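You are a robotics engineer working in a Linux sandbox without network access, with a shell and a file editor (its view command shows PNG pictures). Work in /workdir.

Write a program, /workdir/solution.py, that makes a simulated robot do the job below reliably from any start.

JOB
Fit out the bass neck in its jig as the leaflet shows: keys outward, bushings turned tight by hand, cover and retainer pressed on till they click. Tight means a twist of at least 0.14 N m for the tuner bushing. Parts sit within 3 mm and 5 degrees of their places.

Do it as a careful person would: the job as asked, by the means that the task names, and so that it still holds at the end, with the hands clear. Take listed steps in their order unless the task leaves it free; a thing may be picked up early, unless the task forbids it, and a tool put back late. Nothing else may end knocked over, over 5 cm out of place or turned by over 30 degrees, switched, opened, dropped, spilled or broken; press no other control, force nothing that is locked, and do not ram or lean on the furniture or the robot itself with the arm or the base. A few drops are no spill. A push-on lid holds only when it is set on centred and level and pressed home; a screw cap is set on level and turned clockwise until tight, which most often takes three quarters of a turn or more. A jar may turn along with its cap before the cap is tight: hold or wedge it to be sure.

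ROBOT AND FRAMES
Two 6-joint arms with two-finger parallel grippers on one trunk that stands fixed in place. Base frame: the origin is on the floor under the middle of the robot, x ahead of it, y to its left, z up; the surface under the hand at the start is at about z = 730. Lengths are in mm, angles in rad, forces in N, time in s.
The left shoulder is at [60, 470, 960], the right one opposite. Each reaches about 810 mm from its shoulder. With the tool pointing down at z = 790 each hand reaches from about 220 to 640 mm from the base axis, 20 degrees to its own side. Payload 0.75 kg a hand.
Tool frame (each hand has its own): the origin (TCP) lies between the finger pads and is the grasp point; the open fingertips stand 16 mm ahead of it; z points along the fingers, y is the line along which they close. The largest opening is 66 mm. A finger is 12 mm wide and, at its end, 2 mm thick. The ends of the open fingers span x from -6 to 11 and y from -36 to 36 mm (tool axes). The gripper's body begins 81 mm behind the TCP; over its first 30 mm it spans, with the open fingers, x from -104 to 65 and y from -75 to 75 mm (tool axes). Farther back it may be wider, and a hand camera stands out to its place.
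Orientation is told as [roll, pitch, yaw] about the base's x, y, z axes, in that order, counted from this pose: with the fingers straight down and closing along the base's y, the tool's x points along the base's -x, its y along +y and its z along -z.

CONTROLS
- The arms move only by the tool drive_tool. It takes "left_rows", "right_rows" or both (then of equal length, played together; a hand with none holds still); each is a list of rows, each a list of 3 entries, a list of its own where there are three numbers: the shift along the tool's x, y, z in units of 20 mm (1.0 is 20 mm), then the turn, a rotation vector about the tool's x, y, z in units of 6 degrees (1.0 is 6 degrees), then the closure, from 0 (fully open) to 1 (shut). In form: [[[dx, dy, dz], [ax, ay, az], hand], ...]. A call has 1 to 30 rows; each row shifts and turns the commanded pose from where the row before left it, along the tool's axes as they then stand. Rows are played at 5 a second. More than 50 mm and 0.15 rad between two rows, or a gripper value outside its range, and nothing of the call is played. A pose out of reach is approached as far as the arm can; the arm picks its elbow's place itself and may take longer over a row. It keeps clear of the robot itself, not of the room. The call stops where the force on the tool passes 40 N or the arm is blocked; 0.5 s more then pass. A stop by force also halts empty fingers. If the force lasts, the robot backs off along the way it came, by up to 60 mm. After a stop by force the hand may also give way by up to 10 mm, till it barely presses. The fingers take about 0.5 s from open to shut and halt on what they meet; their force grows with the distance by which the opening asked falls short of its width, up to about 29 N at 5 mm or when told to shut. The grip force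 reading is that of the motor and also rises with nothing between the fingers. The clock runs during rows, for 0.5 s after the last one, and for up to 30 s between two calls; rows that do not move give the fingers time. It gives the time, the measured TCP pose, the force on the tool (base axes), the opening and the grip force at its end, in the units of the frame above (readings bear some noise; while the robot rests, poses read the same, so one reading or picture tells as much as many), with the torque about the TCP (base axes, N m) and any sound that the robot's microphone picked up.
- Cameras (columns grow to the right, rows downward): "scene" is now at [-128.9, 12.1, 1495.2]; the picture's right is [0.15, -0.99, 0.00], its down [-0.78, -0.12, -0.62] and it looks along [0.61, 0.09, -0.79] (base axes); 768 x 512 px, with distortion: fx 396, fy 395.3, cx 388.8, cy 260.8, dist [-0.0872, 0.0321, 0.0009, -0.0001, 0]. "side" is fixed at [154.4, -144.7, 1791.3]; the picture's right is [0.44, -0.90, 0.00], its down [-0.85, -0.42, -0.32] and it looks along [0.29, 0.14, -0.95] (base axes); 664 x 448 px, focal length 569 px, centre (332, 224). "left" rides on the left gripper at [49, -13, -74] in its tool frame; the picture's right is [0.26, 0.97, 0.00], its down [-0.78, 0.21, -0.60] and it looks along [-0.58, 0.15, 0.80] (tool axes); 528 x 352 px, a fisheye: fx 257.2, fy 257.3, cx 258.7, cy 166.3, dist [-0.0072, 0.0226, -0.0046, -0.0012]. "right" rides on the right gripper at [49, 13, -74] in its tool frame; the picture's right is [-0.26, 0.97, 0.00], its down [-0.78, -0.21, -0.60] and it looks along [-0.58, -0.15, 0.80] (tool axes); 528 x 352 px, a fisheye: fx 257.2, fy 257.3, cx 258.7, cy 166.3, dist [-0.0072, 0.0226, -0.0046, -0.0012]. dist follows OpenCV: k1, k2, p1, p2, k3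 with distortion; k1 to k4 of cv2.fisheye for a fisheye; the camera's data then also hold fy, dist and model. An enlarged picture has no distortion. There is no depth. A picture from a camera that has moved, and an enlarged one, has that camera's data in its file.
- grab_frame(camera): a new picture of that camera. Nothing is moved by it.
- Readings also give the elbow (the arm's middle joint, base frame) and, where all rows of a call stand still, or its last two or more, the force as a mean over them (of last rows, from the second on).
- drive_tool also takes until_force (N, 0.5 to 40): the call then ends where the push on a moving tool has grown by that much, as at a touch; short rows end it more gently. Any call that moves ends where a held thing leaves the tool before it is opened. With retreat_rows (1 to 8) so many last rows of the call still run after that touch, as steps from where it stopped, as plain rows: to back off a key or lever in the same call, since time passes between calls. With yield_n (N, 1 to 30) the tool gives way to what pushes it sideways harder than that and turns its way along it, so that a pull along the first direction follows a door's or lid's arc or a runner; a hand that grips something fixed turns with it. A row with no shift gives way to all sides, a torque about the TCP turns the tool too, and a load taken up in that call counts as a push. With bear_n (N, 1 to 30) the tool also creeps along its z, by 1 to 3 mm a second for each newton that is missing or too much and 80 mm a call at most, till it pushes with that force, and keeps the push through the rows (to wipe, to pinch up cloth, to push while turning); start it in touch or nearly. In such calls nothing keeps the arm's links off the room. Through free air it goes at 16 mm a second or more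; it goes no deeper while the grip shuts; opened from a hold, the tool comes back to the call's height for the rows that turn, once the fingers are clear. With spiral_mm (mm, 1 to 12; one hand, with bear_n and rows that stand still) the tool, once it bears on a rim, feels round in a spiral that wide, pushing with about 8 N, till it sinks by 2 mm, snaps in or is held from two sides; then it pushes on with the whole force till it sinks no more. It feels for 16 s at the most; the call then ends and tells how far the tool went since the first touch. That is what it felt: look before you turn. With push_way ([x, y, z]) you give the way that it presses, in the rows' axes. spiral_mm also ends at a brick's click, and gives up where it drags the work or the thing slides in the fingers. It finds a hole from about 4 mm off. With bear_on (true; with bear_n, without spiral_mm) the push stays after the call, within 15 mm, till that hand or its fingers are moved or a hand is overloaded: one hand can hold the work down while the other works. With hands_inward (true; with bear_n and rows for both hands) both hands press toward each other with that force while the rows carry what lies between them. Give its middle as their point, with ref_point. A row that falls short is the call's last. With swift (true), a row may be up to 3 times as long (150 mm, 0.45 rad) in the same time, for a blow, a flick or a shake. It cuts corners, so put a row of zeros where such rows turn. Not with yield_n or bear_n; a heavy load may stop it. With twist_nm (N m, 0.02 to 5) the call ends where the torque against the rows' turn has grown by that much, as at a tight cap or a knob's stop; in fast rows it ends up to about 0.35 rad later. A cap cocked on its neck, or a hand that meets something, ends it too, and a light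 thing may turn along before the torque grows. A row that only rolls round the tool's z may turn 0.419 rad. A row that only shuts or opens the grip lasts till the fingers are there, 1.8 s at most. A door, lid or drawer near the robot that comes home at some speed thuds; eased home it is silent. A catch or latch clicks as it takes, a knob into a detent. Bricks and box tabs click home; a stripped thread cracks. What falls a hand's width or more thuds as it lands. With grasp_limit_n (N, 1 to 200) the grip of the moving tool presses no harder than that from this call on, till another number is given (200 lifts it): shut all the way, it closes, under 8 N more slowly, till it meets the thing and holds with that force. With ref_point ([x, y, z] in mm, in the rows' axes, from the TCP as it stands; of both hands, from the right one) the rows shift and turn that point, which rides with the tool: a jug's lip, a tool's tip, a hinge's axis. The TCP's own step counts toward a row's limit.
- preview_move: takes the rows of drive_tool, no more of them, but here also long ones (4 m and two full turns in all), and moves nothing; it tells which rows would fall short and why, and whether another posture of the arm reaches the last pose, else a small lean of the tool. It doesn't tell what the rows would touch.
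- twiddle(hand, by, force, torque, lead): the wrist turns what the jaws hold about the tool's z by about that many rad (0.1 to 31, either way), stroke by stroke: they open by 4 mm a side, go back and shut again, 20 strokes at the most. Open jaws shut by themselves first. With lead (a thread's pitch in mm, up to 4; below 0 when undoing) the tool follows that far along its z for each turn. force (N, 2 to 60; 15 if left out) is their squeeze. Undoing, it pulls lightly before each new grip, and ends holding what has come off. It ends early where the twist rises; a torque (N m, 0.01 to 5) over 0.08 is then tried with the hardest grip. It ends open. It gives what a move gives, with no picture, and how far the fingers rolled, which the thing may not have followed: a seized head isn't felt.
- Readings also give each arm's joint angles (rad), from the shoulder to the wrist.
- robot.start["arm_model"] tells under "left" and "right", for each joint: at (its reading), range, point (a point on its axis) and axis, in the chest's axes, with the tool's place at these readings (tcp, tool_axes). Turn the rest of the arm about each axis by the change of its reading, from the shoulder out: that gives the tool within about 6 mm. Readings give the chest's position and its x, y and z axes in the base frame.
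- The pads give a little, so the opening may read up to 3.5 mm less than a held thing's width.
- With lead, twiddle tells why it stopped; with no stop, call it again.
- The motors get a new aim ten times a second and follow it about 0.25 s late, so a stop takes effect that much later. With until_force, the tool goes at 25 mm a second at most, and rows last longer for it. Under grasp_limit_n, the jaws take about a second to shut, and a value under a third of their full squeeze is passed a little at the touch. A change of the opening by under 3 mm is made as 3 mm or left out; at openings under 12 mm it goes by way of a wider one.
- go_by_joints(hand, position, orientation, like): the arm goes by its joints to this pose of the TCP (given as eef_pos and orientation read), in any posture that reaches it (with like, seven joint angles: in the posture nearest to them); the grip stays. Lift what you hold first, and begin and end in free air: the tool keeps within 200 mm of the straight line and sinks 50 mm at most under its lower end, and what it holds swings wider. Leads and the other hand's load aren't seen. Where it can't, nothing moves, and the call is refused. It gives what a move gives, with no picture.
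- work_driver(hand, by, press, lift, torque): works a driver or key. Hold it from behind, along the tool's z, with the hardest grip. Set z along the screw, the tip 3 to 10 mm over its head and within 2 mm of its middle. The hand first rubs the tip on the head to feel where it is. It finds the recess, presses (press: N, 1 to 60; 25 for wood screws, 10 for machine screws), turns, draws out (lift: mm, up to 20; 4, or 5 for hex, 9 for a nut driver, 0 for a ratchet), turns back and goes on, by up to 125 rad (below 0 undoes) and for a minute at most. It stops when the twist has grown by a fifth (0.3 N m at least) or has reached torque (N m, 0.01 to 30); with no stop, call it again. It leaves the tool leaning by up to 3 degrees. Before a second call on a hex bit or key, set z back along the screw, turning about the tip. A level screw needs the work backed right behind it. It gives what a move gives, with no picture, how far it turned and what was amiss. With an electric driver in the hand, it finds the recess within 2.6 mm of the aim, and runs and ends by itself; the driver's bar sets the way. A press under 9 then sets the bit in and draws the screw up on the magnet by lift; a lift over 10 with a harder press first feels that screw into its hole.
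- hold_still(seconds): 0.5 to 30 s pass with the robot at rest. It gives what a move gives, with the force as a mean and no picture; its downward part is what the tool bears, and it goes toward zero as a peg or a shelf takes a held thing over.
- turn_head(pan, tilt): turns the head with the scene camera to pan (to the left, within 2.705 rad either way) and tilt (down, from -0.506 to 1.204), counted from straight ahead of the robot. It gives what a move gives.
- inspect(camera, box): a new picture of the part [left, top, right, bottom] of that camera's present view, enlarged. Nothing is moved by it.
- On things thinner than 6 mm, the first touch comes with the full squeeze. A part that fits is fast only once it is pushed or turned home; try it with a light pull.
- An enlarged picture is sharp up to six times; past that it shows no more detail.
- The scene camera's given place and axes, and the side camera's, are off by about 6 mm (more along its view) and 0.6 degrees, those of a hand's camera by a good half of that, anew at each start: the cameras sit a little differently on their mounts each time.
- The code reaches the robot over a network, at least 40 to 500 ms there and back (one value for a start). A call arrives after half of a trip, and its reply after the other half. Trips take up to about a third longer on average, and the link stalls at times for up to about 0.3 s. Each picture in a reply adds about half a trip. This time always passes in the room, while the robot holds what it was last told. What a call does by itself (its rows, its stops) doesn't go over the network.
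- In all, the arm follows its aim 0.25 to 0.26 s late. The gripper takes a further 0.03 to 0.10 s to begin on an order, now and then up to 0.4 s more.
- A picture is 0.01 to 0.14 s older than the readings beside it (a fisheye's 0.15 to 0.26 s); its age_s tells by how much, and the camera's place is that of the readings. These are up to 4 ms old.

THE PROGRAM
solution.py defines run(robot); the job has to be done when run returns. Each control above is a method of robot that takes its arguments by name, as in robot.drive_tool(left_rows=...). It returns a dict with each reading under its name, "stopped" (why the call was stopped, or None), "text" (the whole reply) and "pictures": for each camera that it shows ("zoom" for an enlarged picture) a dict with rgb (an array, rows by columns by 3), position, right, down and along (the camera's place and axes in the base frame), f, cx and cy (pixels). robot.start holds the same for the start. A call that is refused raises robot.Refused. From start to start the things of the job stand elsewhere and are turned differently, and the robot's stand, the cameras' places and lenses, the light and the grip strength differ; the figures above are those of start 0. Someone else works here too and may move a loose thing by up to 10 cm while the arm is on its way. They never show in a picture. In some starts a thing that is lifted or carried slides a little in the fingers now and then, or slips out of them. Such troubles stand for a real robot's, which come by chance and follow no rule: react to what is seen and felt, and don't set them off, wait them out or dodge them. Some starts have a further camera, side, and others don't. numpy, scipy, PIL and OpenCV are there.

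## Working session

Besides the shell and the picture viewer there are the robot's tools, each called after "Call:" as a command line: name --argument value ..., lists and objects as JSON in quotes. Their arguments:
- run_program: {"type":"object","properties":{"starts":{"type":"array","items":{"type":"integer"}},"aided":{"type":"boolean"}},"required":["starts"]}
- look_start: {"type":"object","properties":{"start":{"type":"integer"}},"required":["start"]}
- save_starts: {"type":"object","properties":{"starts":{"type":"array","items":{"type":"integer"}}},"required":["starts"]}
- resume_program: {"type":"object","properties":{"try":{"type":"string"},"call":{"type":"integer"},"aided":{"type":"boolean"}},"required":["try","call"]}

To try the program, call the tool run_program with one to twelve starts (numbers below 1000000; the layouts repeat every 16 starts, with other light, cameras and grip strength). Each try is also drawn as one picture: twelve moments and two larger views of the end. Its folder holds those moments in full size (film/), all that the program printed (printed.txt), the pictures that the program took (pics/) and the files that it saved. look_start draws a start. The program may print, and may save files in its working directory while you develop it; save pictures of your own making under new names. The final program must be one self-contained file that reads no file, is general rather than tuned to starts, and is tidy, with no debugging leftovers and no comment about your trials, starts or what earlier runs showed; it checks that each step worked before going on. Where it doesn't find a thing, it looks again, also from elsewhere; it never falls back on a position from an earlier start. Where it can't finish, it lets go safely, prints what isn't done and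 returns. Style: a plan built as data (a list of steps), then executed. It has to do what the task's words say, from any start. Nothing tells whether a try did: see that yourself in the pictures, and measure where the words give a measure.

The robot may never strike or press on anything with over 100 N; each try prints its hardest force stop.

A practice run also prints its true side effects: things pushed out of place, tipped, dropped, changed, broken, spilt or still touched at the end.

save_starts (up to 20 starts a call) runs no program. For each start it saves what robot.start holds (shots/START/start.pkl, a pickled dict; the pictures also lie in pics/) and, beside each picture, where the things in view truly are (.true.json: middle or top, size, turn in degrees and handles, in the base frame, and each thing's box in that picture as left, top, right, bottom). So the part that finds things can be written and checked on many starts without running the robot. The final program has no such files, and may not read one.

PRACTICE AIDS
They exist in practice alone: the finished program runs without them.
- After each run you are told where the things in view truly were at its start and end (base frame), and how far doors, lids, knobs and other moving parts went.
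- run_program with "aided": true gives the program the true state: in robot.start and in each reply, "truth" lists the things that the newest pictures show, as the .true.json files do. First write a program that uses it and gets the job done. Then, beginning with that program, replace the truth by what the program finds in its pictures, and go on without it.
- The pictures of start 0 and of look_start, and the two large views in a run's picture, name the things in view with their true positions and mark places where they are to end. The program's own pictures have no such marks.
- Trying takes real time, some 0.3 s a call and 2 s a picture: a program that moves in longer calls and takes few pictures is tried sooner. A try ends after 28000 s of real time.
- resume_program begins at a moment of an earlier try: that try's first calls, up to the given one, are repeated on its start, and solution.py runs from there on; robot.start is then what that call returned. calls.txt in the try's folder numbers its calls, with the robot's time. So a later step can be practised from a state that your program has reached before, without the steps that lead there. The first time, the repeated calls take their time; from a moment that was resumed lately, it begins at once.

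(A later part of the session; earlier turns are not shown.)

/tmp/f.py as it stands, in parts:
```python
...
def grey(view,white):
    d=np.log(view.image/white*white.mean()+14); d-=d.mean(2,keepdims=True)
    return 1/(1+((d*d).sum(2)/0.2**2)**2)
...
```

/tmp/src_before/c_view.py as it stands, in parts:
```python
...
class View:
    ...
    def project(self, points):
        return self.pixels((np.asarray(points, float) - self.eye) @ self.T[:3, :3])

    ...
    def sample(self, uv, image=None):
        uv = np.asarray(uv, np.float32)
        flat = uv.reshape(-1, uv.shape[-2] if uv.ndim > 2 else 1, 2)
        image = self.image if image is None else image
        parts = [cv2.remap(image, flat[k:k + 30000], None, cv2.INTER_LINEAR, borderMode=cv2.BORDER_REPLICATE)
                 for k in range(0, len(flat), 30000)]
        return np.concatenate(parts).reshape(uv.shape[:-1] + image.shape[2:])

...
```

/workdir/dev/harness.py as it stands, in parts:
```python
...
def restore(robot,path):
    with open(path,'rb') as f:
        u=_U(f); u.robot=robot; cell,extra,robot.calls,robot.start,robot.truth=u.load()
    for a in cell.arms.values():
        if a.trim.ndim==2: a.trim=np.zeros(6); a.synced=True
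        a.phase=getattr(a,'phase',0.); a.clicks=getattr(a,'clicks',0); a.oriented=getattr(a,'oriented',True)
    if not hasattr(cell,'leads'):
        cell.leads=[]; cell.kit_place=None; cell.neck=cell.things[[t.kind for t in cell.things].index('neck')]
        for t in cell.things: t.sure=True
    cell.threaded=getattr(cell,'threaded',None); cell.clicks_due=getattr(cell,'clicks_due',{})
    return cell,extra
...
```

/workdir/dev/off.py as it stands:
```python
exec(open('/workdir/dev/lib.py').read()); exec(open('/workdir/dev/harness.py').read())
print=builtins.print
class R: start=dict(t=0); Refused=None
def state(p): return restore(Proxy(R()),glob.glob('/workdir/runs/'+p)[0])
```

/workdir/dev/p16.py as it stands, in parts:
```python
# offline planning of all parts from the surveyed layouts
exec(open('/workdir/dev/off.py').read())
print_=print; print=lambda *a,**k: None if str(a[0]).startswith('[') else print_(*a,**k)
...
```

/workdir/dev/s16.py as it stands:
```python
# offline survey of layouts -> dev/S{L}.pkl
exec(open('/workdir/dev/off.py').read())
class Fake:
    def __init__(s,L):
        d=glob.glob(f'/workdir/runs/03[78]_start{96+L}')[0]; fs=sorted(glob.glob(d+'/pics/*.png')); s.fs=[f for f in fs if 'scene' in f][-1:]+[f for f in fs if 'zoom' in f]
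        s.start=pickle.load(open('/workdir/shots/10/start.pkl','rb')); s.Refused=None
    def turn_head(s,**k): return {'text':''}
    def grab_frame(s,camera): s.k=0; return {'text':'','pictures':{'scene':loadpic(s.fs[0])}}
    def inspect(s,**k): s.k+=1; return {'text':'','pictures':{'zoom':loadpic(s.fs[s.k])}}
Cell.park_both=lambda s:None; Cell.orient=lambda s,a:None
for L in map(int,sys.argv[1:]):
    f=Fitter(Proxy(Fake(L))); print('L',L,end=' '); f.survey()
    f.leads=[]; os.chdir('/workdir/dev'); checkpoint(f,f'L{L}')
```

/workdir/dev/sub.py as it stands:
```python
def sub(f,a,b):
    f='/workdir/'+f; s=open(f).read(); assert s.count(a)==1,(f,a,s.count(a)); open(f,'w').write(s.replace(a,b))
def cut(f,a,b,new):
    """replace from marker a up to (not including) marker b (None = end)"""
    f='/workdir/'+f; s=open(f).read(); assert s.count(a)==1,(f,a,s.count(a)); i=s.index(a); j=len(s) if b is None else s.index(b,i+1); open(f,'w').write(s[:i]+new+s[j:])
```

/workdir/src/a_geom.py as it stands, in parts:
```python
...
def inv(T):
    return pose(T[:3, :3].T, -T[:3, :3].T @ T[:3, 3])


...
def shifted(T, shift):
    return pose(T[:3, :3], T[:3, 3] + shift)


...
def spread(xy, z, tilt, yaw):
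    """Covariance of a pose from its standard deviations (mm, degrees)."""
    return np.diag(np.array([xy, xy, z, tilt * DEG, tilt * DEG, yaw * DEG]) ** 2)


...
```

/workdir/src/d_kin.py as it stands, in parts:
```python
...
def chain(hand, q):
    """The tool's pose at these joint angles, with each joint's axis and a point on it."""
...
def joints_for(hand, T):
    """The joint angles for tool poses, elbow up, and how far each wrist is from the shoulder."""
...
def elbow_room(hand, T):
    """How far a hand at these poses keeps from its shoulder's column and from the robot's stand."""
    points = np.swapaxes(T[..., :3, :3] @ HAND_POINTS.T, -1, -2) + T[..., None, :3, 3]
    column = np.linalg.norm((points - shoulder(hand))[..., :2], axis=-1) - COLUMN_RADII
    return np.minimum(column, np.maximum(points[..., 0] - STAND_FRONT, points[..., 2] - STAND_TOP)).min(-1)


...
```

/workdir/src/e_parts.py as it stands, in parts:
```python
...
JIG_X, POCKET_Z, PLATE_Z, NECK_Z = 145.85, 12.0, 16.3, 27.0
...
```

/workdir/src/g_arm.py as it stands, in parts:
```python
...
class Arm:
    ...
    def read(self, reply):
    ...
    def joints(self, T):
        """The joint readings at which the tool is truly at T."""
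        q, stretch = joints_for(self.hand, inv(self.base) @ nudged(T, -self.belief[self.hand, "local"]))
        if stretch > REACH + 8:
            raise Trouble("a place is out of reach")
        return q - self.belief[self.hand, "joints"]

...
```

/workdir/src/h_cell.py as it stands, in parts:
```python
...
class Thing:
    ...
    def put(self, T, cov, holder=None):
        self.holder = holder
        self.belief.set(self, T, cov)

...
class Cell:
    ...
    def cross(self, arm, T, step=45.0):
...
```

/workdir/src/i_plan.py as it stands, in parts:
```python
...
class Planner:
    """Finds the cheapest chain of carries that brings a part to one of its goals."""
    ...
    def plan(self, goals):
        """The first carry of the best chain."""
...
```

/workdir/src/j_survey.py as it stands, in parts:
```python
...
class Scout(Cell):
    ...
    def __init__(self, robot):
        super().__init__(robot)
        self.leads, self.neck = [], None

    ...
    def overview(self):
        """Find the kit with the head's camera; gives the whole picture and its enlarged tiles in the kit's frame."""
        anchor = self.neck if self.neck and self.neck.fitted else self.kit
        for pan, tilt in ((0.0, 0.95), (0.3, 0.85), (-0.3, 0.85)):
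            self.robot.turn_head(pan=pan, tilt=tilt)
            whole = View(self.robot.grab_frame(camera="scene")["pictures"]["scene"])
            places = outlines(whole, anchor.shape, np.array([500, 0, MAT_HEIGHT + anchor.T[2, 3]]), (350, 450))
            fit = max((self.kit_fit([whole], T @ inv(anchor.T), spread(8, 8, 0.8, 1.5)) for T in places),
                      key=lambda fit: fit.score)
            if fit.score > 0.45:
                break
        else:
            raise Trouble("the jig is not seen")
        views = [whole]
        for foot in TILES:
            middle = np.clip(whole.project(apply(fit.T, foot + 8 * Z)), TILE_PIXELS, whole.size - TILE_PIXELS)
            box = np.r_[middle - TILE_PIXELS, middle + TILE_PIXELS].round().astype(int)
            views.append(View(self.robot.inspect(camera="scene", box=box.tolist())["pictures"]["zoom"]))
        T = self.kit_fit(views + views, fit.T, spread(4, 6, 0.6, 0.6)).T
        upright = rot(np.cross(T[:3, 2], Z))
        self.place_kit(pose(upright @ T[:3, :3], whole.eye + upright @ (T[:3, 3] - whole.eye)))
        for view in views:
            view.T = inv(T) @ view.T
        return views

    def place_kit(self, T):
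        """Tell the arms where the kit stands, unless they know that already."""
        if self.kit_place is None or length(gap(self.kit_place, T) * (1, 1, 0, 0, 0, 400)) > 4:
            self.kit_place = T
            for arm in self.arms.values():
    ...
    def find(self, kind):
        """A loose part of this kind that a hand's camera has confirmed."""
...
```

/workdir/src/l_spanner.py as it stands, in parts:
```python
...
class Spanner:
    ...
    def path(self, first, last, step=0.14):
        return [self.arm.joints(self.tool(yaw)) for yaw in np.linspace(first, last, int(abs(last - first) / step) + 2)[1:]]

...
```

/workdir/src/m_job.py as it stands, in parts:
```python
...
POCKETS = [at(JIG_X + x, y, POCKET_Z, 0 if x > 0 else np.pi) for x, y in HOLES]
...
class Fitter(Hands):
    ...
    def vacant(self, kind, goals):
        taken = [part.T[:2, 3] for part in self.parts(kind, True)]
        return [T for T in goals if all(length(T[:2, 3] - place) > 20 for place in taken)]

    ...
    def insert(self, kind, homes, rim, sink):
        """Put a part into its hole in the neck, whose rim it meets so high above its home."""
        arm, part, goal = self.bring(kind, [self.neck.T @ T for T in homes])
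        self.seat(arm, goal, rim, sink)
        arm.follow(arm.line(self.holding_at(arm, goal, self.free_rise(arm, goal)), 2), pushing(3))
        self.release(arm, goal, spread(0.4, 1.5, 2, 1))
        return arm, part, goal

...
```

```bash
cd /workdir; cat > /tmp/ed.py <<'EOF'
import sys; sys.path.insert(0,'/workdir/dev')
from sub import *
sub('src/j_survey.py','''            view.T = inv(T) @ view.T
        return views
''','''            view.T = inv(T) @ view.T
        if self.white is None:
            self.white = np.median(whole.sample(whole.project([(JIG_X, y, PLATE_Z) for y in range(-320, -190, 5)])), 0)
        for view in views:
            view.image *= 205 / self.white
        return views
''')
sub('src/j_survey.py','self.leads, self.neck = [], None','self.leads, self.neck, self.white = [], None, None')
sub('src/j_survey.py','''gives the whole picture and its enlarged tiles in the kit's frame."""''','''gives the whole picture and its enlarged tiles in the kit's frame,
        with their colours set so that the jig's plate is a light grey."""''')
sub('dev/harness.py',"cell.clicks_due=getattr(cell,'clicks_due',{})","cell.clicks_due=getattr(cell,'clicks_due',{}); cell.white=getattr(cell,'white',np.full(3,205.,np.float32))")
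EOF
python /tmp/ed.py; (python dev/s16.py 0 1 2 3 4 5 6 7 > /tmp/s1.txt 2>&1 &  python dev/s16.py 8 9 10 11 12 13 14 15 > /tmp/s2.txt 2>&1; wait); cat /tmp/s1.txt /tmp/s2.txt | dev/sum16; cat dev/e19.py; dev/mk dev/e19.py
```

```text
L 0  cpu 31 neck [-0.01 -0.10 0.00 | 0.0 0.0 0.0] | t5:233,205 | w5:145,130 | b5:157,125 | n1:256 | c1:50 | r1:63 
L 1  cpu 34 neck [-0.13 -0.05 0.00 | 0.0 0.0 -0.0] | t5:180,141 | w5:137,135 | b5:108,57 | n1:159 +22 | c1:92 | r1:57 
L 2  cpu 39 neck [0.19 -0.15 0.00 | 0.0 0.0 0.0] | t5:192,159 | w5:130,129 | b5:142,100 | n1:196 | c1:95 | r1:92 
L 3  cpu 38 neck [0.21 -0.05 0.00 | 0.0 0.0 -0.0] | t5:143,50 | w5:135,135 | b5:114,108 | n1:228 | c1:96 +20 | r1:63 
L 4  cpu 41 neck [0.23 0.08 0.00 | 0.0 0.0 -0.0] | t5:198,154 | w5:111,109 | b5:149,93 | n1:140 | c1:83 +25 | r1:44 
L 5  cpu 41 neck [-0.00 -0.09 0.00 | 0.0 0.0 0.0] | t5:248,215 | w5:157,154 | b5:173,162 | n1:209 +19 | c1:87 | r1:96 
L 6  cpu 29 neck [-0.13 -0.01 0.00 | 0.0 0.0 -0.0] | t5:218,165 | w5:146,142 | b5:144,117 | n1:168 +28 | c1:141 | r1:102 
L 7  cpu 43 neck [0.17 -0.17 0.00 | 0.0 0.0 0.0] | t5:191,158 | w5:126,126 | b5:112,50 | n1:106 +19 | c1:50 | r1:109 
L 8  cpu 43 neck [0.37 -0.01 0.00 | 0.0 0.0 -0.0] | t5:179,50 | w5:122,102 | b5:170,50 +30 | n1:156 | c1:96 +14 | r1:90 
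L 9  cpu 45 neck [-0.07 -0.16 0.00 | 0.0 0.0 0.0] | t5:181,128t19 | w5:132,120 | b5:147,119 | n1:134 +18 | c1:93 | r1:81 
L 10  cpu 44 neck [0.05 -0.11 0.00 | 0.0 0.0 -0.0] | t5:186,162 | w5:127,115 | b5:113,112 | n1:136 | c1:113 | r1:85 
L 11  cpu 42 neck [0.07 0.02 0.00 | 0.0 0.0 -0.0] | t5:180,141 | w5:133,121 | b5:153,122 | n1:187 | c1:132 | r1:50 
L 12  cpu 36 neck [0.09 -0.03 0.00 | 0.0 0.0 -0.0] | t5:133,123 | w5:95,84 | b5:111,108 | n1:145 +16 | c1:50 +13 | r1:71 
L 13  cpu 41 neck [0.22 -0.02 0.00 | 0.0 0.0 -0.0] | t5:206,50 | w5:125,116 | b5:172,150 | n1:164 +16 | c1:55 | r1:86 
L 14  cpu 43 neck [0.30 0.02 0.00 | 0.0 0.0 0.0] | t5:199,189 | w5:125,122 | b5:153,137 | n1:146 | c1:50 | r1:111 
L 15  cpu 38 neck [-0.00 -0.02 0.00 | 0.0 0.0 -0.0] | t5:206,204 | w5:143,130 | b5:169,124 | n1:225 | c1:104t27 | r1:76 
def run(robot): drive(robot,attempts=3)
```

Call:
run_program --starts '[3,7,8,11]' --aided true

```text
start 3: the program ran to its end; ended at 1040 s after 430 calls; force stops 0; side effects: none; picture: runs/047_start3/film.png
truly, at the start (base frame, mm): bass neck middle [294.0, 145.0, 753.0], turned -90.0 degrees; bass tuner middle [530.0, 496.0, 768.0], turned 172.0 degrees; tuner washer middle [366.0, 375.0, 749.0], turned -90.0 degrees; bass tuner middle [540.0, 378.0, 766.0], turned -90.0 degrees; tuner washer middle [366.0, 319.0, 749.0], turned -90.0 degrees; bass tuner middle [615.0, 473.0, 766.0], turned 24.0 degrees; tuner washer middle [366.0, 263.0, 749.0], turned -90.0 degrees; bass tuner middle [540.0, 254.0, 766.0], turned -90.0 degrees; tuner washer middle [366.0, 207.0, 749.0], turned -90.0 degrees; bass tuner middle [620.0, 291.0, 766.0], turned 9.0 degrees; tuner washer middle [366.0, 151.0, 749.0], turned -90.0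 degrees; bone nut middle [376.0, -229.0, 744.0], turned -114.0 degrees; tuner bushing middle [364.0, -181.0, 748.0], turned -142.0 degrees; tuner bushing middle [434.0, -342.0, 748.0], turned -132.0 degrees; tuner bushing middle [453.0, -273.0, 748.0], turned -109.0 degrees; tuner bushing middle [481.0, -330.0, 748.0], turned 78.0 degrees
truly, at the end (base frame, mm): bass neck middle [441.0, 146.0, 780.0], turned -90.0 degrees; bass tuner middle [485.0, -166.0, 778.0], turned -90.0 degrees; tuner washer middle [366.0, 375.0, 749.0], turned -90.0 degrees; bass tuner middle [485.0, -113.0, 778.0], turned -89.0 degrees; tuner washer middle [464.0, -108.0, 783.0], turned 164.0 degrees; bass tuner middle [396.0, -138.0, 778.0], turned 89.0 degrees; tuner washer middle [418.0, -146.0, 783.0], turned 163.0 degrees; bass tuner middle [396.0, -86.0, 778.0], turned 90.0 degrees; tuner washer middle [464.0, -56.0, 783.0], turned 178.0 degrees; bass tuner middle [485.0, -62.0, 778.0], turned -90.0 degrees; tuner washer middle [418.0, -92.0, 783.0], turned 163.0 degrees; bone nut middle [376.0, -229.0, 744.0], turned -114.0 degrees; tuner bushing middle [364.0, -181.0, 748.0], turned -142.0 degrees; tuner bushing middle [434.0, -342.0, 748.0], turned -132.0 degrees; tuner bushing middle [453.0, -273.0, 748.0], turned -109.0 degrees; tuner bushing middle [481.0, -330.0, 748.0], turned 78.0 degrees
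Could not put washer 5 on its post: the fingers do not get round the washer.
!!   at call 381
Could not put washer 5 on its post: the fingers do not get round the washer.
!!   at call 405
Could not put washer 5 on its post: the fingers do not get round the washer.
!!   at call 426
!! gave up at step 12 call 428
== done 9:314 10:337 11:361 t 1039.8

start 7: the program ran to its end; ended at 767 s after 348 calls; force stops 1, the hardest at 40 N; side effects: none; picture: runs/047_start7/film.png
truly, at the start (base frame, mm): bass neck middle [394.0, 46.0, 753.0], turned -90.0 degrees; bass tuner middle [634.0, 376.0, 766.0], turned 178.0 degrees; tuner washer middle [466.0, 275.0, 749.0], turned -90.0 degrees; bass tuner middle [640.0, 278.0, 766.0], turned -90.0 degrees; tuner washer middle [466.0, 219.0, 749.0], turned -90.0 degrees; bass tuner middle [640.0, 216.0, 766.0], turned -90.0 degrees; tuner washer middle [466.0, 163.0, 749.0], turned -90.0 degrees; bass tuner middle [740.0, 193.0, 766.0], turned -58.0 degrees; tuner washer middle [466.0, 107.0, 749.0], turned -90.0 degrees; bass tuner middle [640.0, 92.0, 766.0], turned -90.0 degrees; tuner washer middle [466.0, 51.0, 749.0], turned -90.0 degrees; bone nut middle [595.0, -348.0, 744.0], turned -35.0 degrees; tuner bushing middle [438.0, -354.0, 748.0], turned -122.0 degrees; tuner bushing middle [472.0, -453.0, 738.0], turned 162.0 degrees; tuner bushing middle [552.0, -366.0, 748.0], turned -104.0 degrees; tuner bushing middle [579.0, -496.0, 738.0], turned -15.0 degrees
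truly, at the end (base frame, mm): bass neck middle [539.0, 46.0, 780.0], turned -90.0 degrees; bass tuner middle [496.0, -186.0, 778.0], turned 90.0 degrees; tuner washer middle [466.0, 275.0, 749.0], turned -90.0 degrees; bass tuner middle [496.0, -238.0, 778.0], turned 91.0 degrees; tuner washer middle [466.0, 219.0, 749.0], turned -90.0 degrees; bass tuner middle [585.0, -161.0, 778.0], turned -88.0 degrees; tuner washer middle [466.0, 163.0, 749.0], turned -90.0 degrees; bass tuner middle [585.0, -266.0, 778.0], turned -91.0 degrees; tuner washer middle [466.0, 107.0, 749.0], turned -90.0 degrees; bass tuner middle [585.0, -213.0, 778.0], turned -90.0 degrees; tuner washer middle [466.0, 51.0, 749.0], turned -90.0 degrees; bone nut middle [595.0, -348.0, 744.0], turned -35.0 degrees; tuner bushing middle [438.0, -354.0, 748.0], turned -122.0 degrees; tuner bushing middle [472.0, -453.0, 738.0], turned 162.0 degrees; tuner bushing middle [552.0, -366.0, 748.0], turned -104.0 degrees; tuner bushing middle [579.0, -496.0, 738.0], turned -15.0 degrees
Could not lay the neck over the posts: a place is out of reach.
!!   at call 310
Could not lay the neck over the posts: a neck is not where it was seen.
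!!   at call 318
Could not lay the neck over the posts: the neck is not seen lying flat.
!!   at call 348
!! gave up at step 7 call 348
== done 4:186 5:229 6:270 t 758.7

start 8: the program ran to its end; ended at 1833 s after 766 calls; force stops 0; side effects: none; picture: runs/047_start8/film.png
truly, at the start (base frame, mm): bass neck middle [344.0, 195.0, 753.0], turned -90.0 degrees; bass tuner middle [642.0, 551.0, 764.0], turned -123.0 degrees; tuner washer middle [416.0, 425.0, 749.0], turned -90.0 degrees; bass tuner middle [590.0, 428.0, 766.0], turned -90.0 degrees; tuner washer middle [416.0, 369.0, 749.0], turned -90.0 degrees; bass tuner middle [647.0, 375.0, 766.0], turned 88.0 degrees; tuner washer middle [416.0, 313.0, 749.0], turned -90.0 degrees; bass tuner middle [590.0, 304.0, 766.0], turned -90.0 degrees; tuner washer middle [416.0, 257.0, 749.0], turned -90.0 degrees; bass tuner middle [677.0, 234.0, 766.0], turned -79.0 degrees; tuner washer middle [416.0, 201.0, 749.0], turned -90.0 degrees; bone nut middle [354.0, -303.0, 734.0], turned 92.0 degrees; tuner bushing middle [404.0, -165.0, 748.0], turned -136.0 degrees; tuner bushing middle [418.0, -329.0, 738.0], turned 15.0 degrees; tuner bushing middle [478.0, -189.0, 748.0], turned 52.0 degrees; tuner bushing middle [514.0, -265.0, 748.0], turned 176.0 degrees
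truly, at the end (base frame, mm): bass neck middle [489.0, 198.0, 783.0], turned -90.0 degrees; bass tuner middle [531.0, -117.0, 782.0], turned -102.0 degrees; tuner washer middle [512.0, -106.0, 772.0], turned 51.0 degrees; bass tuner middle [443.0, -85.0, 782.0], turned 89.0 degrees; tuner washer middle [515.0, -57.0, 788.0], turned 143.0 degrees; bass tuner middle [476.0, -20.0, 782.0], turned -11.0 degrees; tuner washer middle [465.0, -92.0, 788.0], turned 137.0 degrees; bass tuner middle [535.0, -62.0, 778.0], turned -89.0 degrees; tuner washer middle [512.0, -4.0, 788.0], turned -66.0 degrees; bass tuner middle [535.0, -11.0, 778.0], turned -91.0 degrees; tuner washer middle [465.0, -40.0, 787.0], turned 20.0 degrees; bone nut middle [354.0, -303.0, 734.0], turned 92.0 degrees; tuner bushing middle [465.0, -92.0, 787.0], turned 179.0 degrees; tuner bushing middle [418.0, -329.0, 738.0], turned 15.0 degrees; tuner bushing middle [478.0, -189.0, 748.0], turned 52.0 degrees; tuner bushing middle [465.0, -40.0, 786.0], turned 126.0 degrees
Could not turn bushing 3 tight: a bushing is not down on its washer.
!!   at call 731
Could not turn bushing 3 tight: a bushing is not down on its washer.
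!!   at call 746
Could not turn bushing 3 tight: a bushing is not down on its washer.
!!   at call 761
!! gave up at step 15 call 763
== done 12:363 13:432 14:540 t 1832.4

start 11: the program ran to its end; ended at 600 s after 245 calls; force stops 0; side effects: none; picture: runs/047_start11/film.png
truly, at the start (base frame, mm): bass neck middle [294.0, 145.0, 753.0], turned -90.0 degrees; bass tuner middle [557.0, 470.0, 766.0], turned -3.0 degrees; tuner washer middle [366.0, 375.0, 749.0], turned -90.0 degrees; bass tuner middle [540.0, 378.0, 766.0], turned -90.0 degrees; tuner washer middle [366.0, 319.0, 749.0], turned -90.0 degrees; bass tuner middle [635.0, 376.0, 766.0], turned -38.0 degrees; tuner washer middle [366.0, 263.0, 749.0], turned -90.0 degrees; bass tuner middle [540.0, 254.0, 766.0], turned -90.0 degrees; tuner washer middle [366.0, 207.0, 749.0], turned -90.0 degrees; bass tuner middle [628.0, 269.0, 766.0], turned -66.0 degrees; tuner washer middle [366.0, 151.0, 749.0], turned -90.0 degrees; bone nut middle [236.0, -287.0, 744.0], turned -123.0 degrees; tuner bushing middle [335.0, -232.0, 748.0], turned 17.0 degrees; tuner bushing middle [403.0, -303.0, 748.0], turned -90.0 degrees; tuner bushing middle [447.0, -247.0, 748.0], turned -90.0 degrees; tuner bushing middle [500.0, -297.0, 748.0], turned -36.0 degrees
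truly, at the end (base frame, mm): bass neck middle [294.0, 145.0, 753.0], turned -90.0 degrees; bass tuner middle [558.0, 471.0, 766.0], turned -4.0 degrees; tuner washer middle [366.0, 375.0, 749.0], turned -90.0 degrees; bass tuner middle [396.0, -87.0, 778.0], turned 90.0 degrees; tuner washer middle [366.0, 319.0, 749.0], turned -90.0 degrees; bass tuner middle [485.0, -166.0, 778.0], turned -90.0 degrees; tuner washer middle [366.0, 263.0, 749.0], turned -90.0 degrees; bass tuner middle [485.0, -62.0, 778.0], turned -90.0 degrees; tuner washer middle [366.0, 207.0, 749.0], turned -90.0 degrees; bass tuner middle [485.0, -114.0, 778.0], turned -89.0 degrees; tuner washer middle [366.0, 151.0, 749.0], turned -90.0 degrees; bone nut middle [236.0, -287.0, 744.0], turned -123.0 degrees; tuner bushing middle [335.0, -232.0, 748.0], turned 17.0 degrees; tuner bushing middle [403.0, -303.0, 748.0], turned -90.0 degrees; tuner bushing middle [447.0, -247.0, 748.0], turned -90.0 degrees; tuner bushing middle [500.0, -297.0, 748.0], turned -36.0 degrees
Could not set tuner 3 in its pocket, key outward: stopped in row 5 (left hand): the held thing left the tool; the commanded pose is now the measured one.
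!!   at call 126
Could not set tuner 3 in its pocket, key outward: a tuner is not where it was seen.
!!   at call 131
Could not set tuner 5 in its pocket, key outward: left hand out of reach, approached as far as the arm can.
!!   at call 210
Could not set tuner 5 in its pocket, key outward: left hand out of reach, approached as far as the arm can.
!!   at call 224
Could not set tuner 5 in its pocket, key outward: left hand out of reach, approached as far as the arm can.
!!   at call 238
!! gave up at step 6 call 243
== done 3:113 4:157 5:194 t 599.5
```

```bash
cd /workdir; dev/lg 047_start11 113 140 | cut -c1-210; echo ...; dev/lg 047_start11 194 226 | cut -c1-210
```

```text
[113] look l kit:0.96/1707 tuner:0.70/1140
#### step 4 set tuner 3 in its pocket, key outward call 113 t 245.2
[115] look l kit:0.98/135
[115] examine tuner [333. 124. -0.] -> [('tuner', ([311.2, 121.3, 0.5]), 'up', ([-0., -0., 1.]), 24)] ['tuner:0.71/815'] calls 2 cpu 3.4
[115] t=254.5 plan tuner left final=True from [311. 121. 1.] to [169. -252. 12.] tilt 40 40 w=9.2 d=8 cpu 0.0
[117] look l tuner:0.68/1308
[120] settle 3x [0.33 -0.05 -0.1]
[121] look l tuner:0.61/1278
[123] grip 0 -> 8.2 33.3
[124] move [0.99 0.56 -0.74] F [3. -0.2 -2.]
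[125] look l tuner:0.58/1049 d[0.65 -1.12 0.14 | -0.1 0.2 0.5]
Could not set tuner 3 in its pocket, key outward: stopped in row 5 (left hand): the held thing left the tool; the commanded pose is now the measured one.
!! at call 126
[127] grip 12 -> 12.0 0.1
[128] t=287.5 plan tuner left final=True from [321. 109. 167.] to [169. -252. 12.] tilt 37 35 w=9.2 d=8 cpu 0.1
[131] look l tuner:0.06/1204!
Could not set tuner 3 in its pocket, key outward: a tuner is not where it was seen.
!! at call 131
[132] grip 40 -> 40.0 0.0
[135] look l
[135] examine tuner [343. 113. -0.] -> [('tuner', ([317.7, 103.4, 0.3]), 'up', ([0., -0., 1.]), 46)] ['tuner:0.64/612'] calls 2 cpu 3.2
[135] t=303.0 plan tuner left final=True from [318. 103. 0.] to [169. -252. 12.] tilt 35 35 w=9.2 d=8 cpu 0.1
[137] look l tuner:0.70/1143
[140] settle 3x [-0.14 0.06 -0.87]
...
[194] look r kit:0.97/939 tuner:0.73/803 d[-0.68 -0.06 0.57 | 0.0 0.1 0.0]
#### step 6 set tuner 5 in its pocket, key outward call 194 t 445.0
[198] look l kit:0.83/439
[200] look l kit:0.94/121
[200] examine tuner [262. 324. 1.] -> [('tuner', ([254.3, 303.3, 0.5]), 'up', ([-0.01, 0. , 1.]), 87)] ['tuner:0.62/724'] calls 6 cpu 27.1
[200] t=462.6 plan tuner left final=True from [254. 303. 0.] to [123. -290. 12.] tilt -35 -35 w=9.2 d=8 cpu 0.0
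[202] look l kit:0.73/886 tuner:0.78/952 d[0.10 0.98 -0.99 | 0.3 -0.2 -0.1]
[204] settle 2x [0.25 -0.12 0.4]
[205] look l kit:0.74/274 tuner:0.79/1039
[207] grip 0 -> 8.2 33.1
[208] move [-0.69 -0.15 -1.34] F [-0.3 -0.2 -1.8]
[209] look l kit:0.72/680 tuner:0.77/458
Could not set tuner 5 in its pocket, key outward: left hand out of reach, approached as far as the arm can.
!! at call 210
[213] move [-1.17 -0.08 -0.37] F [-0.8 0.1 -1.5]
[214] grip 20 -> 20.2 0.1
[215] t=524.9 plan tuner left final=True from [253. 304. -1.] to [123. -290. 12.] tilt -35 -35 w=9.2 d=8 cpu 0.0
[217] look l kit:0.76/800 tuner:0.79/946
[218] settle 1x [-0.68 0.42 -0.04]
[219] look l kit:0.75/271 tuner:0.79/1038
[221] grip 0 -> 8.2 32.9
[222] move [-0.6 -0.24 -2.74] F [5.7 0.8 -1.8]
[223] look l kit:0.71/667 tuner:0.78/477
Could not set tuner 5 in its pocket, key outward: left hand out of reach, approached as far as the arm can.
!! at call 224
```

```bash
cd /workdir; sed -n '208,213p' runs/047_start11/calls.txt; cat > /tmp/v.py <<'EOF'
exec(open('/workdir/dev/off.py').read())
f,_=state('047_start11/state_r21*.pkl'); part=f.find('tuner'); job=Planner(f,part).plan(f.vacant('tuner',POCKETS)); a=job.arm
A,B=part.T@job.grip,job.goal@job.grip
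print(a.joints(A),a.joints(B),a.belief[a.hand,'joints'])
a.q=a.joints(shifted(A,22*Z)); a.width=8.2; part.put(inv(job.grip),spread(1,1,1,1),a); a.held=part
def follow(path,*x,**k):
    for q in path:
        T=chain(a.hand,q)[0]; print(q,T[:3,3].round(),round(joints_for(a.hand,T)[1]),round(elbow_room(a.hand,T)))
a.follow=follow; a.synced=True
f.cross(a,shifted(B,16*Z))
EOF
python /tmp/v.py; cat runs/047_start11/printed.txt | tail -20
```

```text
208 505.2 s drive_tool
209 505.3 s inspect
210 514.1 s drive_tool
211 517.4 s drive_tool
212 518.2 s go_by_joints
213 521.2 s drive_tool
[215] t=0 plan tuner left final=True from [253. 304.  -1.] to [ 123. -290.   12.] tilt -35 -35 w=9.2 d=8 cpu 0.0
[-0.12  1.14  0.75  0.4   1.76  0.64] [ 1.08  1.17  0.63 -0.2   0.76 -2.65] [ 0.04 -0.   -0.   -0.06  0.   -0.05]
[-0.12  1.07  0.74  0.41  1.83  0.67] [557. 454. 820.] 584 351
[-0.12  1.03  0.71  0.43  1.89  0.7 ] [557. 453. 854.] 586 351
[-0.12  0.97  0.68  0.45  1.98  0.74] [554. 451. 898.] 588 348
[-0.13  0.91  0.65  0.47  2.06  0.78] [547. 451. 942.] 590 341
[-0.13  0.85  0.62  0.49  2.15  0.82] [537. 450. 985.] 593 331
[-0.13  0.79  0.58  0.51  2.23  0.86] [ 522.  451. 1027.] 595 316
[-0.13  0.74  0.55  0.53  2.32  0.91] [ 505.  451. 1068.] 596 299
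[-0.1   0.72  0.54  0.52  2.31  0.83] [ 505.  439. 1073.] 597 299
[-0.06  0.72  0.54  0.5   2.28  0.71] [ 509.  424. 1070.] 597 303
[-0.02  0.72  0.54  0.48  2.25  0.6 ] [ 514.  409. 1066.] 597 308
[0.01 0.72 0.54 0.46 2.21 0.49] [ 517.  393. 1063.] 597 311
[0.05 0.72 0.54 0.44 2.18 0.38] [ 521.  378. 1060.] 597 315
[0.08 0.72 0.54 0.42 2.15 0.27] [ 523.  362. 1057.] 597 316
[0.12 0.72 0.54 0.4  2.12 0.16] [ 526.  347. 1054.] 597 317
[0.16 0.72 0.54 0.38 2.09 0.05] [ 528.  332. 1052.] 597 318
[ 0.19  0.72  0.54  0.36  2.06 -0.06] [ 529.  316. 1050.] 597 318
[ 0.22  0.73  0.54  0.34  2.03 -0.16] [ 530.  301. 1048.] 597 319
[ 0.26  0.73  0.54  0.32  2.   -0.27] [ 531.  285. 1046.] 597 319
[ 0.29  0.73  0.54  0.3   1.97 -0.37] [ 531.  270. 1044.] 597 319
[ 0.33  0.73  0.54  0.29  1.94 -0.48] [ 530.  254. 1043.] 597 320
[ 0.36  0.73  0.54  0.27  1.91 -0.58] [ 529.  239. 1041.] 597 311
[ 0.4   0.73  0.54  0.25  1.88 -0.68] [ 528.  224. 1040.] 597 300
[ 0.43  0.73  0.54  0.23  1.85 -0.79] [ 526.  208. 1040.] 597 290
[ 0.46  0.73  0.54  0.21  1.82 -0.89] [ 524.  193. 1039.] 597 280
[ 0.5   0.73  0.54  0.19  1.79 -0.99] [ 522.  177. 1039.] 597 270
[ 0.53  0.73  0.54  0.17  1.76 -1.1 ] [ 518.  162. 1038.] 597 261
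[ 0.56  0.73  0.54  0.16  1.74 -1.2 ] [ 515.  147. 1038.] 597 257
[ 0.6   0.73  0.54  0.14  1.71 -1.3 ] [ 511.  132. 1039.] 597 254
[ 0.63  0.73  0.54  0.12  1.68 -1.4 ] [ 506.  116. 1039.] 597 251
[ 0.66  0.73  0.54  0.1   1.65 -1.5 ] [ 501.  101. 1040.] 597 248
[ 0.69  0.73  0.54  0.08  1.62 -1.6 ] [ 495.   86. 1041.] 597 246
[ 0.73  0.73  0.54  0.06  1.59 -1.7 ] [ 489.   71. 1042.] 597 243
[ 0.76  0.73  0.54  0.05  1.56 -1.8 ] [ 482.   56. 1043.] 597 241
[ 0.79  0.73  0.54  0.03  1.54 -1.9 ] [ 475.   41. 1045.] 597 240
[ 0.82  0.73  0.54  0.01  1.51 -2.  ] [ 467.   27. 1047.] 597 238
[ 0.86  0.73  0.54 -0.01  1.48 -2.1 ] [ 459.   12. 1049.] 597 238
[ 0.89  0.73  0.54 -0.02  1.45 -2.19] [ 450.   -2. 1051.] 597 237
[ 0.92  0.73  0.54 -0.04  1.42 -2.29] [ 440.  -16. 1053.] 597 234
[ 0.95  0.73  0.54 -0.06  1.4  -2.39] [ 430.  -30. 1056.] 597 224
[ 0.99  0.73  0.54 -0.08  1.37 -2.49] [ 419.  -44. 1058.] 597 213
[ 1.02  0.73  0.54 -0.1   1.34 -2.59] [ 408.  -58. 1061.] 597 203
[ 1.05  0.73  0.54 -0.11  1.31 -2.69] [ 396.  -71. 1064.] 597 206
[ 1.08  0.73  0.54 -0.13  1.28 -2.79] [ 383.  -84. 1068.] 597 210
[ 1.08  0.8   0.56 -0.14  1.2  -2.77] [ 393.  -99. 1028.] 596 187
[ 1.08  0.86  0.57 -0.15  1.12 -2.75] [ 401. -112.  986.] 595 174
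[ 1.08  0.93  0.59 -0.16  1.04 -2.73] [ 407. -121.  943.] 594 131
[ 1.08  1.    0.6  -0.17  0.96 -2.71] [ 412. -129.  899.] 593 123
[ 1.08  1.07  0.62 -0.19  0.88 -2.68] [ 414. -133.  855.] 592 126
[ 1.08  1.12  0.63 -0.19  0.82 -2.67] [ 415. -134.  821.] 592 127
[ 1.08  1.14  0.64 -0.2   0.79 -2.66] [ 415. -135.  804.] 591 127
Could not set tuner 3 in its pocket, key outward: stopped in row 5 (left hand): the held thing left the tool; the commanded pose is now the measured one.
!!   at call 126
Could not set tuner 3 in its pocket, key outward: a tuner is not where it was seen.
!!   at call 131
Could not set tuner 5 in its pocket, key outward: left hand out of reach, approached as far as the arm can.
!!   at call 210
Could not set tuner 5 in its pocket, key outward: left hand out of reach, approached as far as the arm can.
!!   at call 224
Could not set tuner 5 in its pocket, key outward: left hand out of reach, approached as far as the arm can.
!!   at call 238
!! gave up at step 6 call 243
== done 3:113 4:157 5:194 t 599.5
```

```bash
cd /workdir; dev/lg 047_start3 361 384 | cut -c1-190; echo ...; dev/lg 047_start7 270 350 | cut -c1-210
```

```text
[361] look l kit:0.92/372 neck:0.84/751 tuner:0.61/281 washer:0.70/480
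#### step 12 put washer 5 on its post call 361 t 904.6
[363] look l kit:0.90/701 neck:0.93/600
[363] examine washer [72. 230. 8.] -> [('washer', ([72.1, 230.3, 8.2]), 'up', ([0.01, -0. , 1.]), 0)] ['washer:0.81/421'] calls 2 cpu 1.4
[363] t=911.7 plan washer left final=True from [72. 230. 8.] to [169. -305. 42.] tilt 50 50 w=21.5 d=0.8 cpu 0.3
[365] look l kit:0.75/389 neck:0.42/803! washer:0.84/502
[366] settle 1x [-0.75 0.13 0.54]
[367] look l kit:0.73/510 washer:0.76/440
[368] push [-2.31 0.56 -1.28] F [-1.3 0.6 -0.9] w 41.8 Mz 0.01
[369] move [3.13 1.17 1.26] F [4.1 0.1 -2.1]
[370] look l kit:0.74/463 washer:0.79/445
[371] settle 1x [-0.21 0.93 0.08]
[372] push [-1.53 0.34 -1.75] F [-0.5 -0.5 0.1] w 41.8 Mz -0.05
[373] move [1.28 0.49 1.64] F [2.2 -0.7 -2.4]
[374] look l kit:0.76/504 washer:0.79/448
[375] settle 1x [-0.4 0.65 -0.19]
[376] push [-3.58 0.6 -1.21] F [-2.6 -1.7 1.3] w 41.8 Mz 0.02
[377] move [2.38 0.75 1.25] F [3.3 1.3 -2.6]
[378] look l kit:0.73/524 washer:0.79/442
[379] settle 1x [0.03 0.18 -0.29]
[380] push [-3.15 -0.28 -1.71] F [-2. -0.2 0.4] w 41.8 Mz -0.04
[381] move [1.98 0.26 0.55] F [3.6 1. -3.]
Could not put washer 5 on its post: the fingers do not get round the washer.
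!! at call 381
[382] grip 42 -> 41.8 0.0
[383] t=951.0 plan washer left final=True from [72. 230. 8.] to [169. -305. 42.] tilt 50 50 w=21.5 d=0.8 cpu 0.3
...
[270] look r kit:0.90/1201 neck:0.93/734 tuner:0.64/1180 d[0.02 0.26 -0.81 | 1.3 0.4 -0.7]
#### step 7 lay the neck over the posts call 270 t 647.9
[270] t=647.9 plan neck left final=True from [0. 0. -0.] to [146. 0. 27.] tilt 25 25 w=50.8 d=8 cpu 0.0
[274] look l kit:0.83/161 neck:0.87/1562
[275] settle 1x [-0.83 0.29 -0.53]
[276] look l kit:0.79/152 neck:0.87/1550
[278] grip 0 -> 49.8 32.9
[279] move [1.06 -0.55 -0.49] F [3.5 -3.1 -8.1]
[280] look l kit:0.87/312 neck:0.87/1655
[282] look r kit:0.92/1050
[283] move [0.47 -0.15 0.38] F [-1. 1.4 -9.7]
[284] look l kit:0.77/266 neck:0.84/1130
[286] look r kit:0.89/431 neck:0.80/992
[289] settle 3x [1.29 0.41 2.18]
[290] look r kit:0.90/494 neck:0.88/953
[291] move [0.78 -0.66 3.36] F [-9.7 6.4 -6.4]
[292] look r kit:0.91/490 neck:0.87/913
[293] move [-4.72 2.36 -23.16] F [7.6 -5. -10.8]
[296] settle 3x [-0.23 -0.93 -2.32]
[297] look r kit:0.83/470 neck:0.79/971 d[-0.22 -1.24 1.89 | -4.1 0.5 -0.0]
[298] move [2.93 -1.25 12.16] F [-3.6 3.2 -6.]
[299] look r kit:0.89/511 tuner:0.00/0! neck:0.88/933
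[300] move [-1.45 1.06 -10.55] F [0. -1.2 -10.2]
[302] settle 2x [0.13 0.61 0.66]
[303] look r kit:0.85/487 neck:0.86/966 d[0.10 -0.39 0.53 | -2.3 -0.2 -0.0]
[304] move [2.54 -0.59 8.63] F [-3.8 2.8 -6.5]
[305] look r kit:0.91/493 neck:0.88/925
[306] move [-0.57 0.19 -10.12] F [6.8 -6.4 -8.]
[307] settle 1x [0.49 -0.28 -0.61]
[308] look r kit:0.85/485 neck:0.81/975 d[-0.30 -0.58 1.80 | -2.7 0.5 -0.1]
[309] move [2.73 -1.16 8.64] F [-2. 1.7 -6.3]
[310] look r kit:0.91/494 neck:0.88/916 d[-0.21 0.51 -0.80 | 0.1 -0.2 0.1]
Could not lay the neck over the posts: a place is out of reach.
!! at call 310
[314] grip 62 -> 61.9 0.0
[315] t=739.7 plan neck left final=True from [141. 2. 50.] to [146. 0. 27.] tilt 30 30 w=50.8 d=8 cpu 0.0
[318] look l kit:0.76/293 neck:0.23/1756!
Could not lay the neck over the posts: a neck is not where it was seen.
!! at call 318
[319] grip 66 -> 65.9 0.1
Could not lay the neck over the posts: the neck is not seen lying flat.
!! at call 348
!! gave up at step 7 call 348
== done 4:186 5:229 6:270 t 758.7
```

```bash
cd /workdir; sed -n '289,314p' runs/047_start7/calls.txt | tr '\n' ';'; dev/ov 047_start7 290,292,297,299,303,305,308,310 4 400; ls runs/047_start7 | grep -v "^ov_\|^view_"
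```

```text
289 693.8 s drive_tool;290 693.9 s inspect;291 696.8 s drive_tool;292 696.9 s inspect;293 699.6 s drive_tool;294 701.4 s drive_tool;295 703.2 s drive_tool;296 704.9 s drive_tool;297 705.0 s inspect;298 709.2 s drive_tool;299 709.2 s inspect;300 711.9 s drive_tool;301 713.9 s drive_tool;302 715.7 s drive_tool;303 715.8 s inspect;304 719.9 s drive_tool;305 719.9 s inspect;306 722.6 s drive_tool;307 724.4 s drive_tool;308 724.5 s inspect;309 728.5 s drive_tool;310 728.5 s inspect;311 732.7 s drive_tool;312 733.5 s go_by_joints;313 736.0 s drive_tool;314 737.4 s drive_tool;[290, 292, 297, 299, 303, 305, 308, 310]
calls.txt
film
film.png
log.txt
pics
printed.txt
solution.py
state_0.pkl
state_1.pkl
state_2.pkl
state_3.pkl
state_4.pkl
state_5.pkl
state_6.pkl
state_r315.pkl
state_r320.pkl
state_r348.pkl
```

View /tmp/a.png

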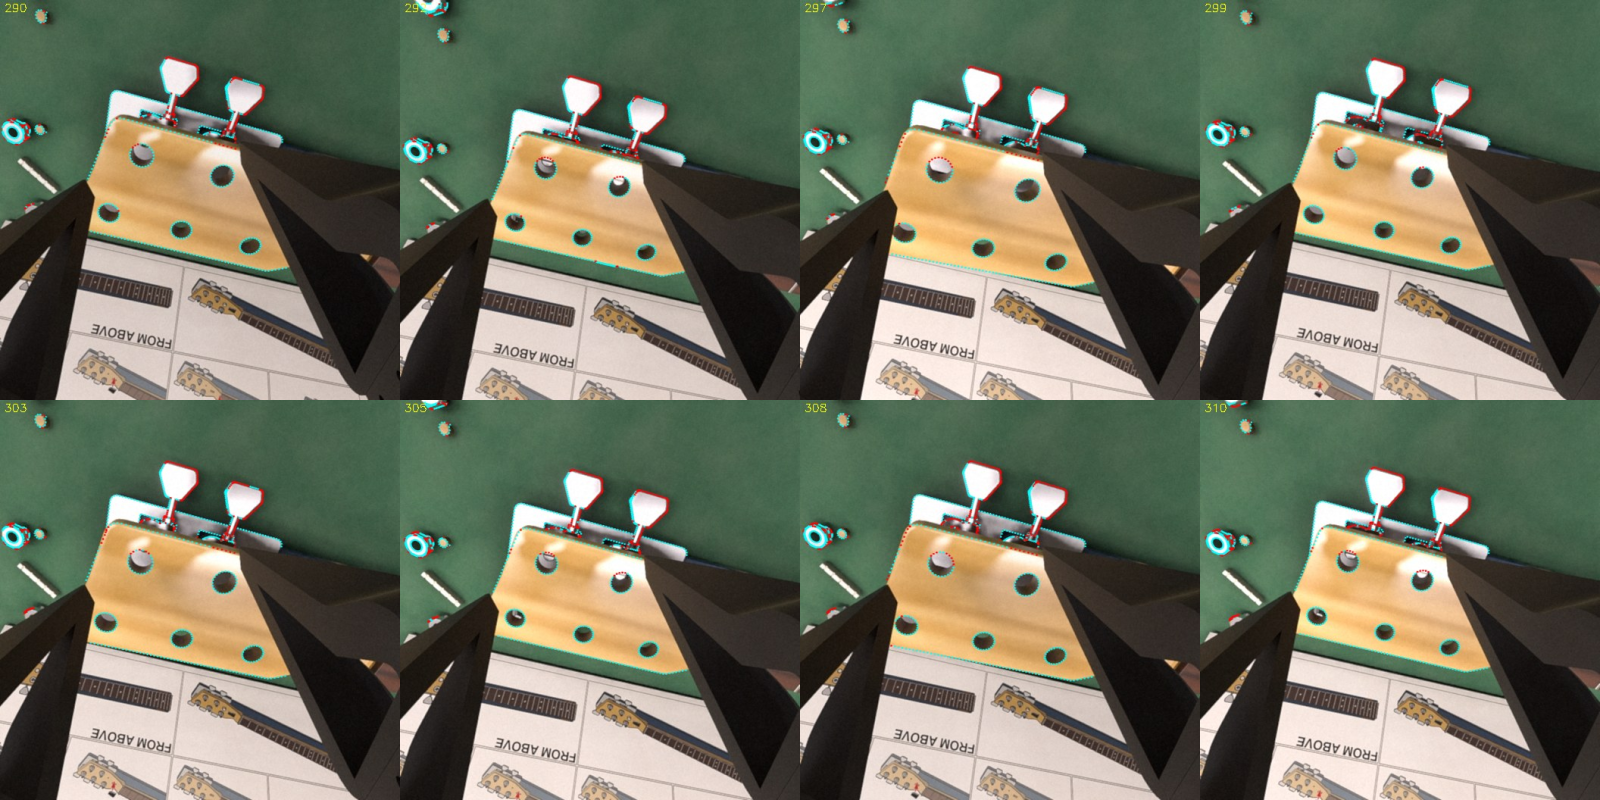

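```bash
cd /workdir; for r in 045_start4 047_start3 047_start8; do echo == $r; sed -n '/step 7 /,/step 8 /p' runs/$r/log.txt | cut -c1-150 | sed 's/kit:[0-9.\/!]* //'; done
```

```text
== 045_start4
#### step 7 lay the neck over the posts call 305 t 662.1
[305] t=662.1 plan neck left final=True from [ 0.  0. -0.] to [146.   0.  27.] tilt -25 -25 w=50.8 d=8 cpu 0.0
  [309] look l neck:0.89/1104
  [311] settle 2x [-0.98 -0.04 -0.  ]
  [312] look l neck:0.89/1138
  [314] grip 0 -> 49.7 28.0
  [315] move [ 0.87 -0.52  0.68] F [-0.6  1.2 -7.2]
  [316] look l neck:0.88/1004
  [318] look r kit:0.89/1060
  [319] move [ 1.34 -0.69  0.56] F [ 1.7 -1.9 -6.8]
  [320] look l neck:0.88/1152
  [322] look r neck:0.82/934 d[-0.51 -0.47 -0.52 | 0.2 0.3 -0.1]
  [325] settle 3x [ 0.61 -0.53  5.16]
  [326] look r neck:0.82/921 d[-0.36 -1.30 1.59 | -3.5 0.3 -0.3]
  [327] move [ 0.64 -0.37  2.41] F [-10.6   5.2  -5.9]
  [328] look r neck:0.88/882
  [329] move [ 1.76 -0.97  0.93] F [ 9.8 -4.6 -5.9]
  [330] look r neck:0.86/785
  [331] push [ 0.49 -0.37 -0.2 ] F [ 2.4 -0.6 -2.1] w 49.7 Mz -0.07 
  [332] look r neck:0.81/793
  [333] grip 59 -> 58.7 0.0
  [334] move [-1.17  0.69 -4.44] F [ 4.3 -2.4 -0.6]
  [335] look l neck:0.86/1287
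  [339] look r neck:0.82/1143
  [341] look r neck:0.74/1598
  [343] look r neck:0.84/764
-- checkpoint 7 call 343 t 740.8
#### step 8 put washer 1 on its post call 343 t 740.8
== 047_start3
#### step 7 lay the neck over the posts call 225 t 599.0
[225] t=599.0 plan neck left final=True from [-0.  0.  0.] to [146.   0.  27.] tilt 0 0 w=50.8 d=8 cpu 0.0
  [229] look l neck:0.85/1187
  [231] settle 2x [ 0.27 -0.49 -0.16]
  [232] look l neck:0.84/1178
  [234] grip 0 -> 49.9 24.8
  [235] move [ 0.64 -0.67  0.19] F [ 0.5 -0.4 -9.4]
  [236] look l neck:0.87/1077
  [238] look r kit:0.93/1186
  [239] move [ 0.27 -0.16 -0.47] F [-2.3  2.5 -8.6]
  [240] look l neck:0.84/1454
  [242] look r neck:0.83/1152 d[-0.71 -0.32 -0.46 | 0.3 0.2 0.1]
  [245] settle 3x [ 1.5  -0.11  1.17]
  [246] look r neck:0.87/1120
  [247] move [ 1.76 -0.54  0.57] F [-4.7  3.6 -6.4]
  [248] look r neck:0.84/1082 d[-0.04 -0.43 0.36 | -1.2 -0.0 -0.0]
  [249] move [1.11 0.08 0.13] F [-1.1  0.7 -5.8]
  [250] look r neck:0.81/951
  [251] push [ 0.   -0.76 -0.66] F [ 0.5  0.6 -3.6] w 49.9 Mz -0.02 
  [252] look r neck:0.83/941
  [253] grip 59 -> 58.9 0.1
  [254] move [-1.05  1.41 -3.87] F [-3.4  2.2 -1.4]
  [255] look l neck:0.83/1283 d[0.66 -0.21 -0.49 | -0.1 0.0 -0.1]
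  [259] look r neck:0.84/1237
  [261] look r neck:0.76/1433
  [263] look r neck:0.81/902
-- checkpoint 7 call 263 t 688.6
#### step 8 put washer 1 on its post call 263 t 688.6
== 047_start8
#### step 7 lay the neck over the posts call 210 t 540.3
[210] t=540.3 plan neck left final=True from [-0.  0. -0.] to [146.   0.  27.] tilt 0 0 w=50.8 d=8 cpu 0.0
  [214] look l neck:0.88/1192
  [215] settle 1x [-0.47 -0.07  0.21]
  [216] look l neck:0.87/1212
  [218] grip 0 -> 49.9 33.3
  [219] move [ 0.62 -0.22 -0.57] F [ 2.  -1.7 -7.2]
  [220] look l neck:0.88/1087
  [222] look r kit:0.95/1131
  [223] move [-0.34 -0.66 -0.23] F [ 2.2 -2.4 -7.2]
  [224] look l neck:0.83/1453
  [226] look r tuner:0.00/0! neck:0.81/1199
  [229] settle 3x [-0.64 -0.56  1.01]
  [230] look r neck:0.84/1140
  [231] move [ 0.54 -0.43  0.53] F [ 0.5 -0.5 -7.2]
  [232] look r neck:0.91/1095
  [233] move [ 0.08 -0.14  1.46] F [-5.8  2.4 -5.9]
  [234] look r neck:0.87/972
  [235] push [-0.67 -0.21  0.47] F [-0.3  0.7 -4.9] w 49.9 Mz 0.07 
  [236] look r neck:0.87/962
  [237] grip 59 -> 58.9 0.0
  [238] move [-2.54  1.86 -3.32] F [ 3.4 -3.   0.3]
  [239] look l neck:0.85/1255
  [243] look r neck:0.88/1089
  [245] look r neck:0.79/1547
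  [247] look r neck:0.83/953
-- checkpoint 7 call 247 t 621.7
#### step 8 put washer 1 on its post call 247 t 621.7
```

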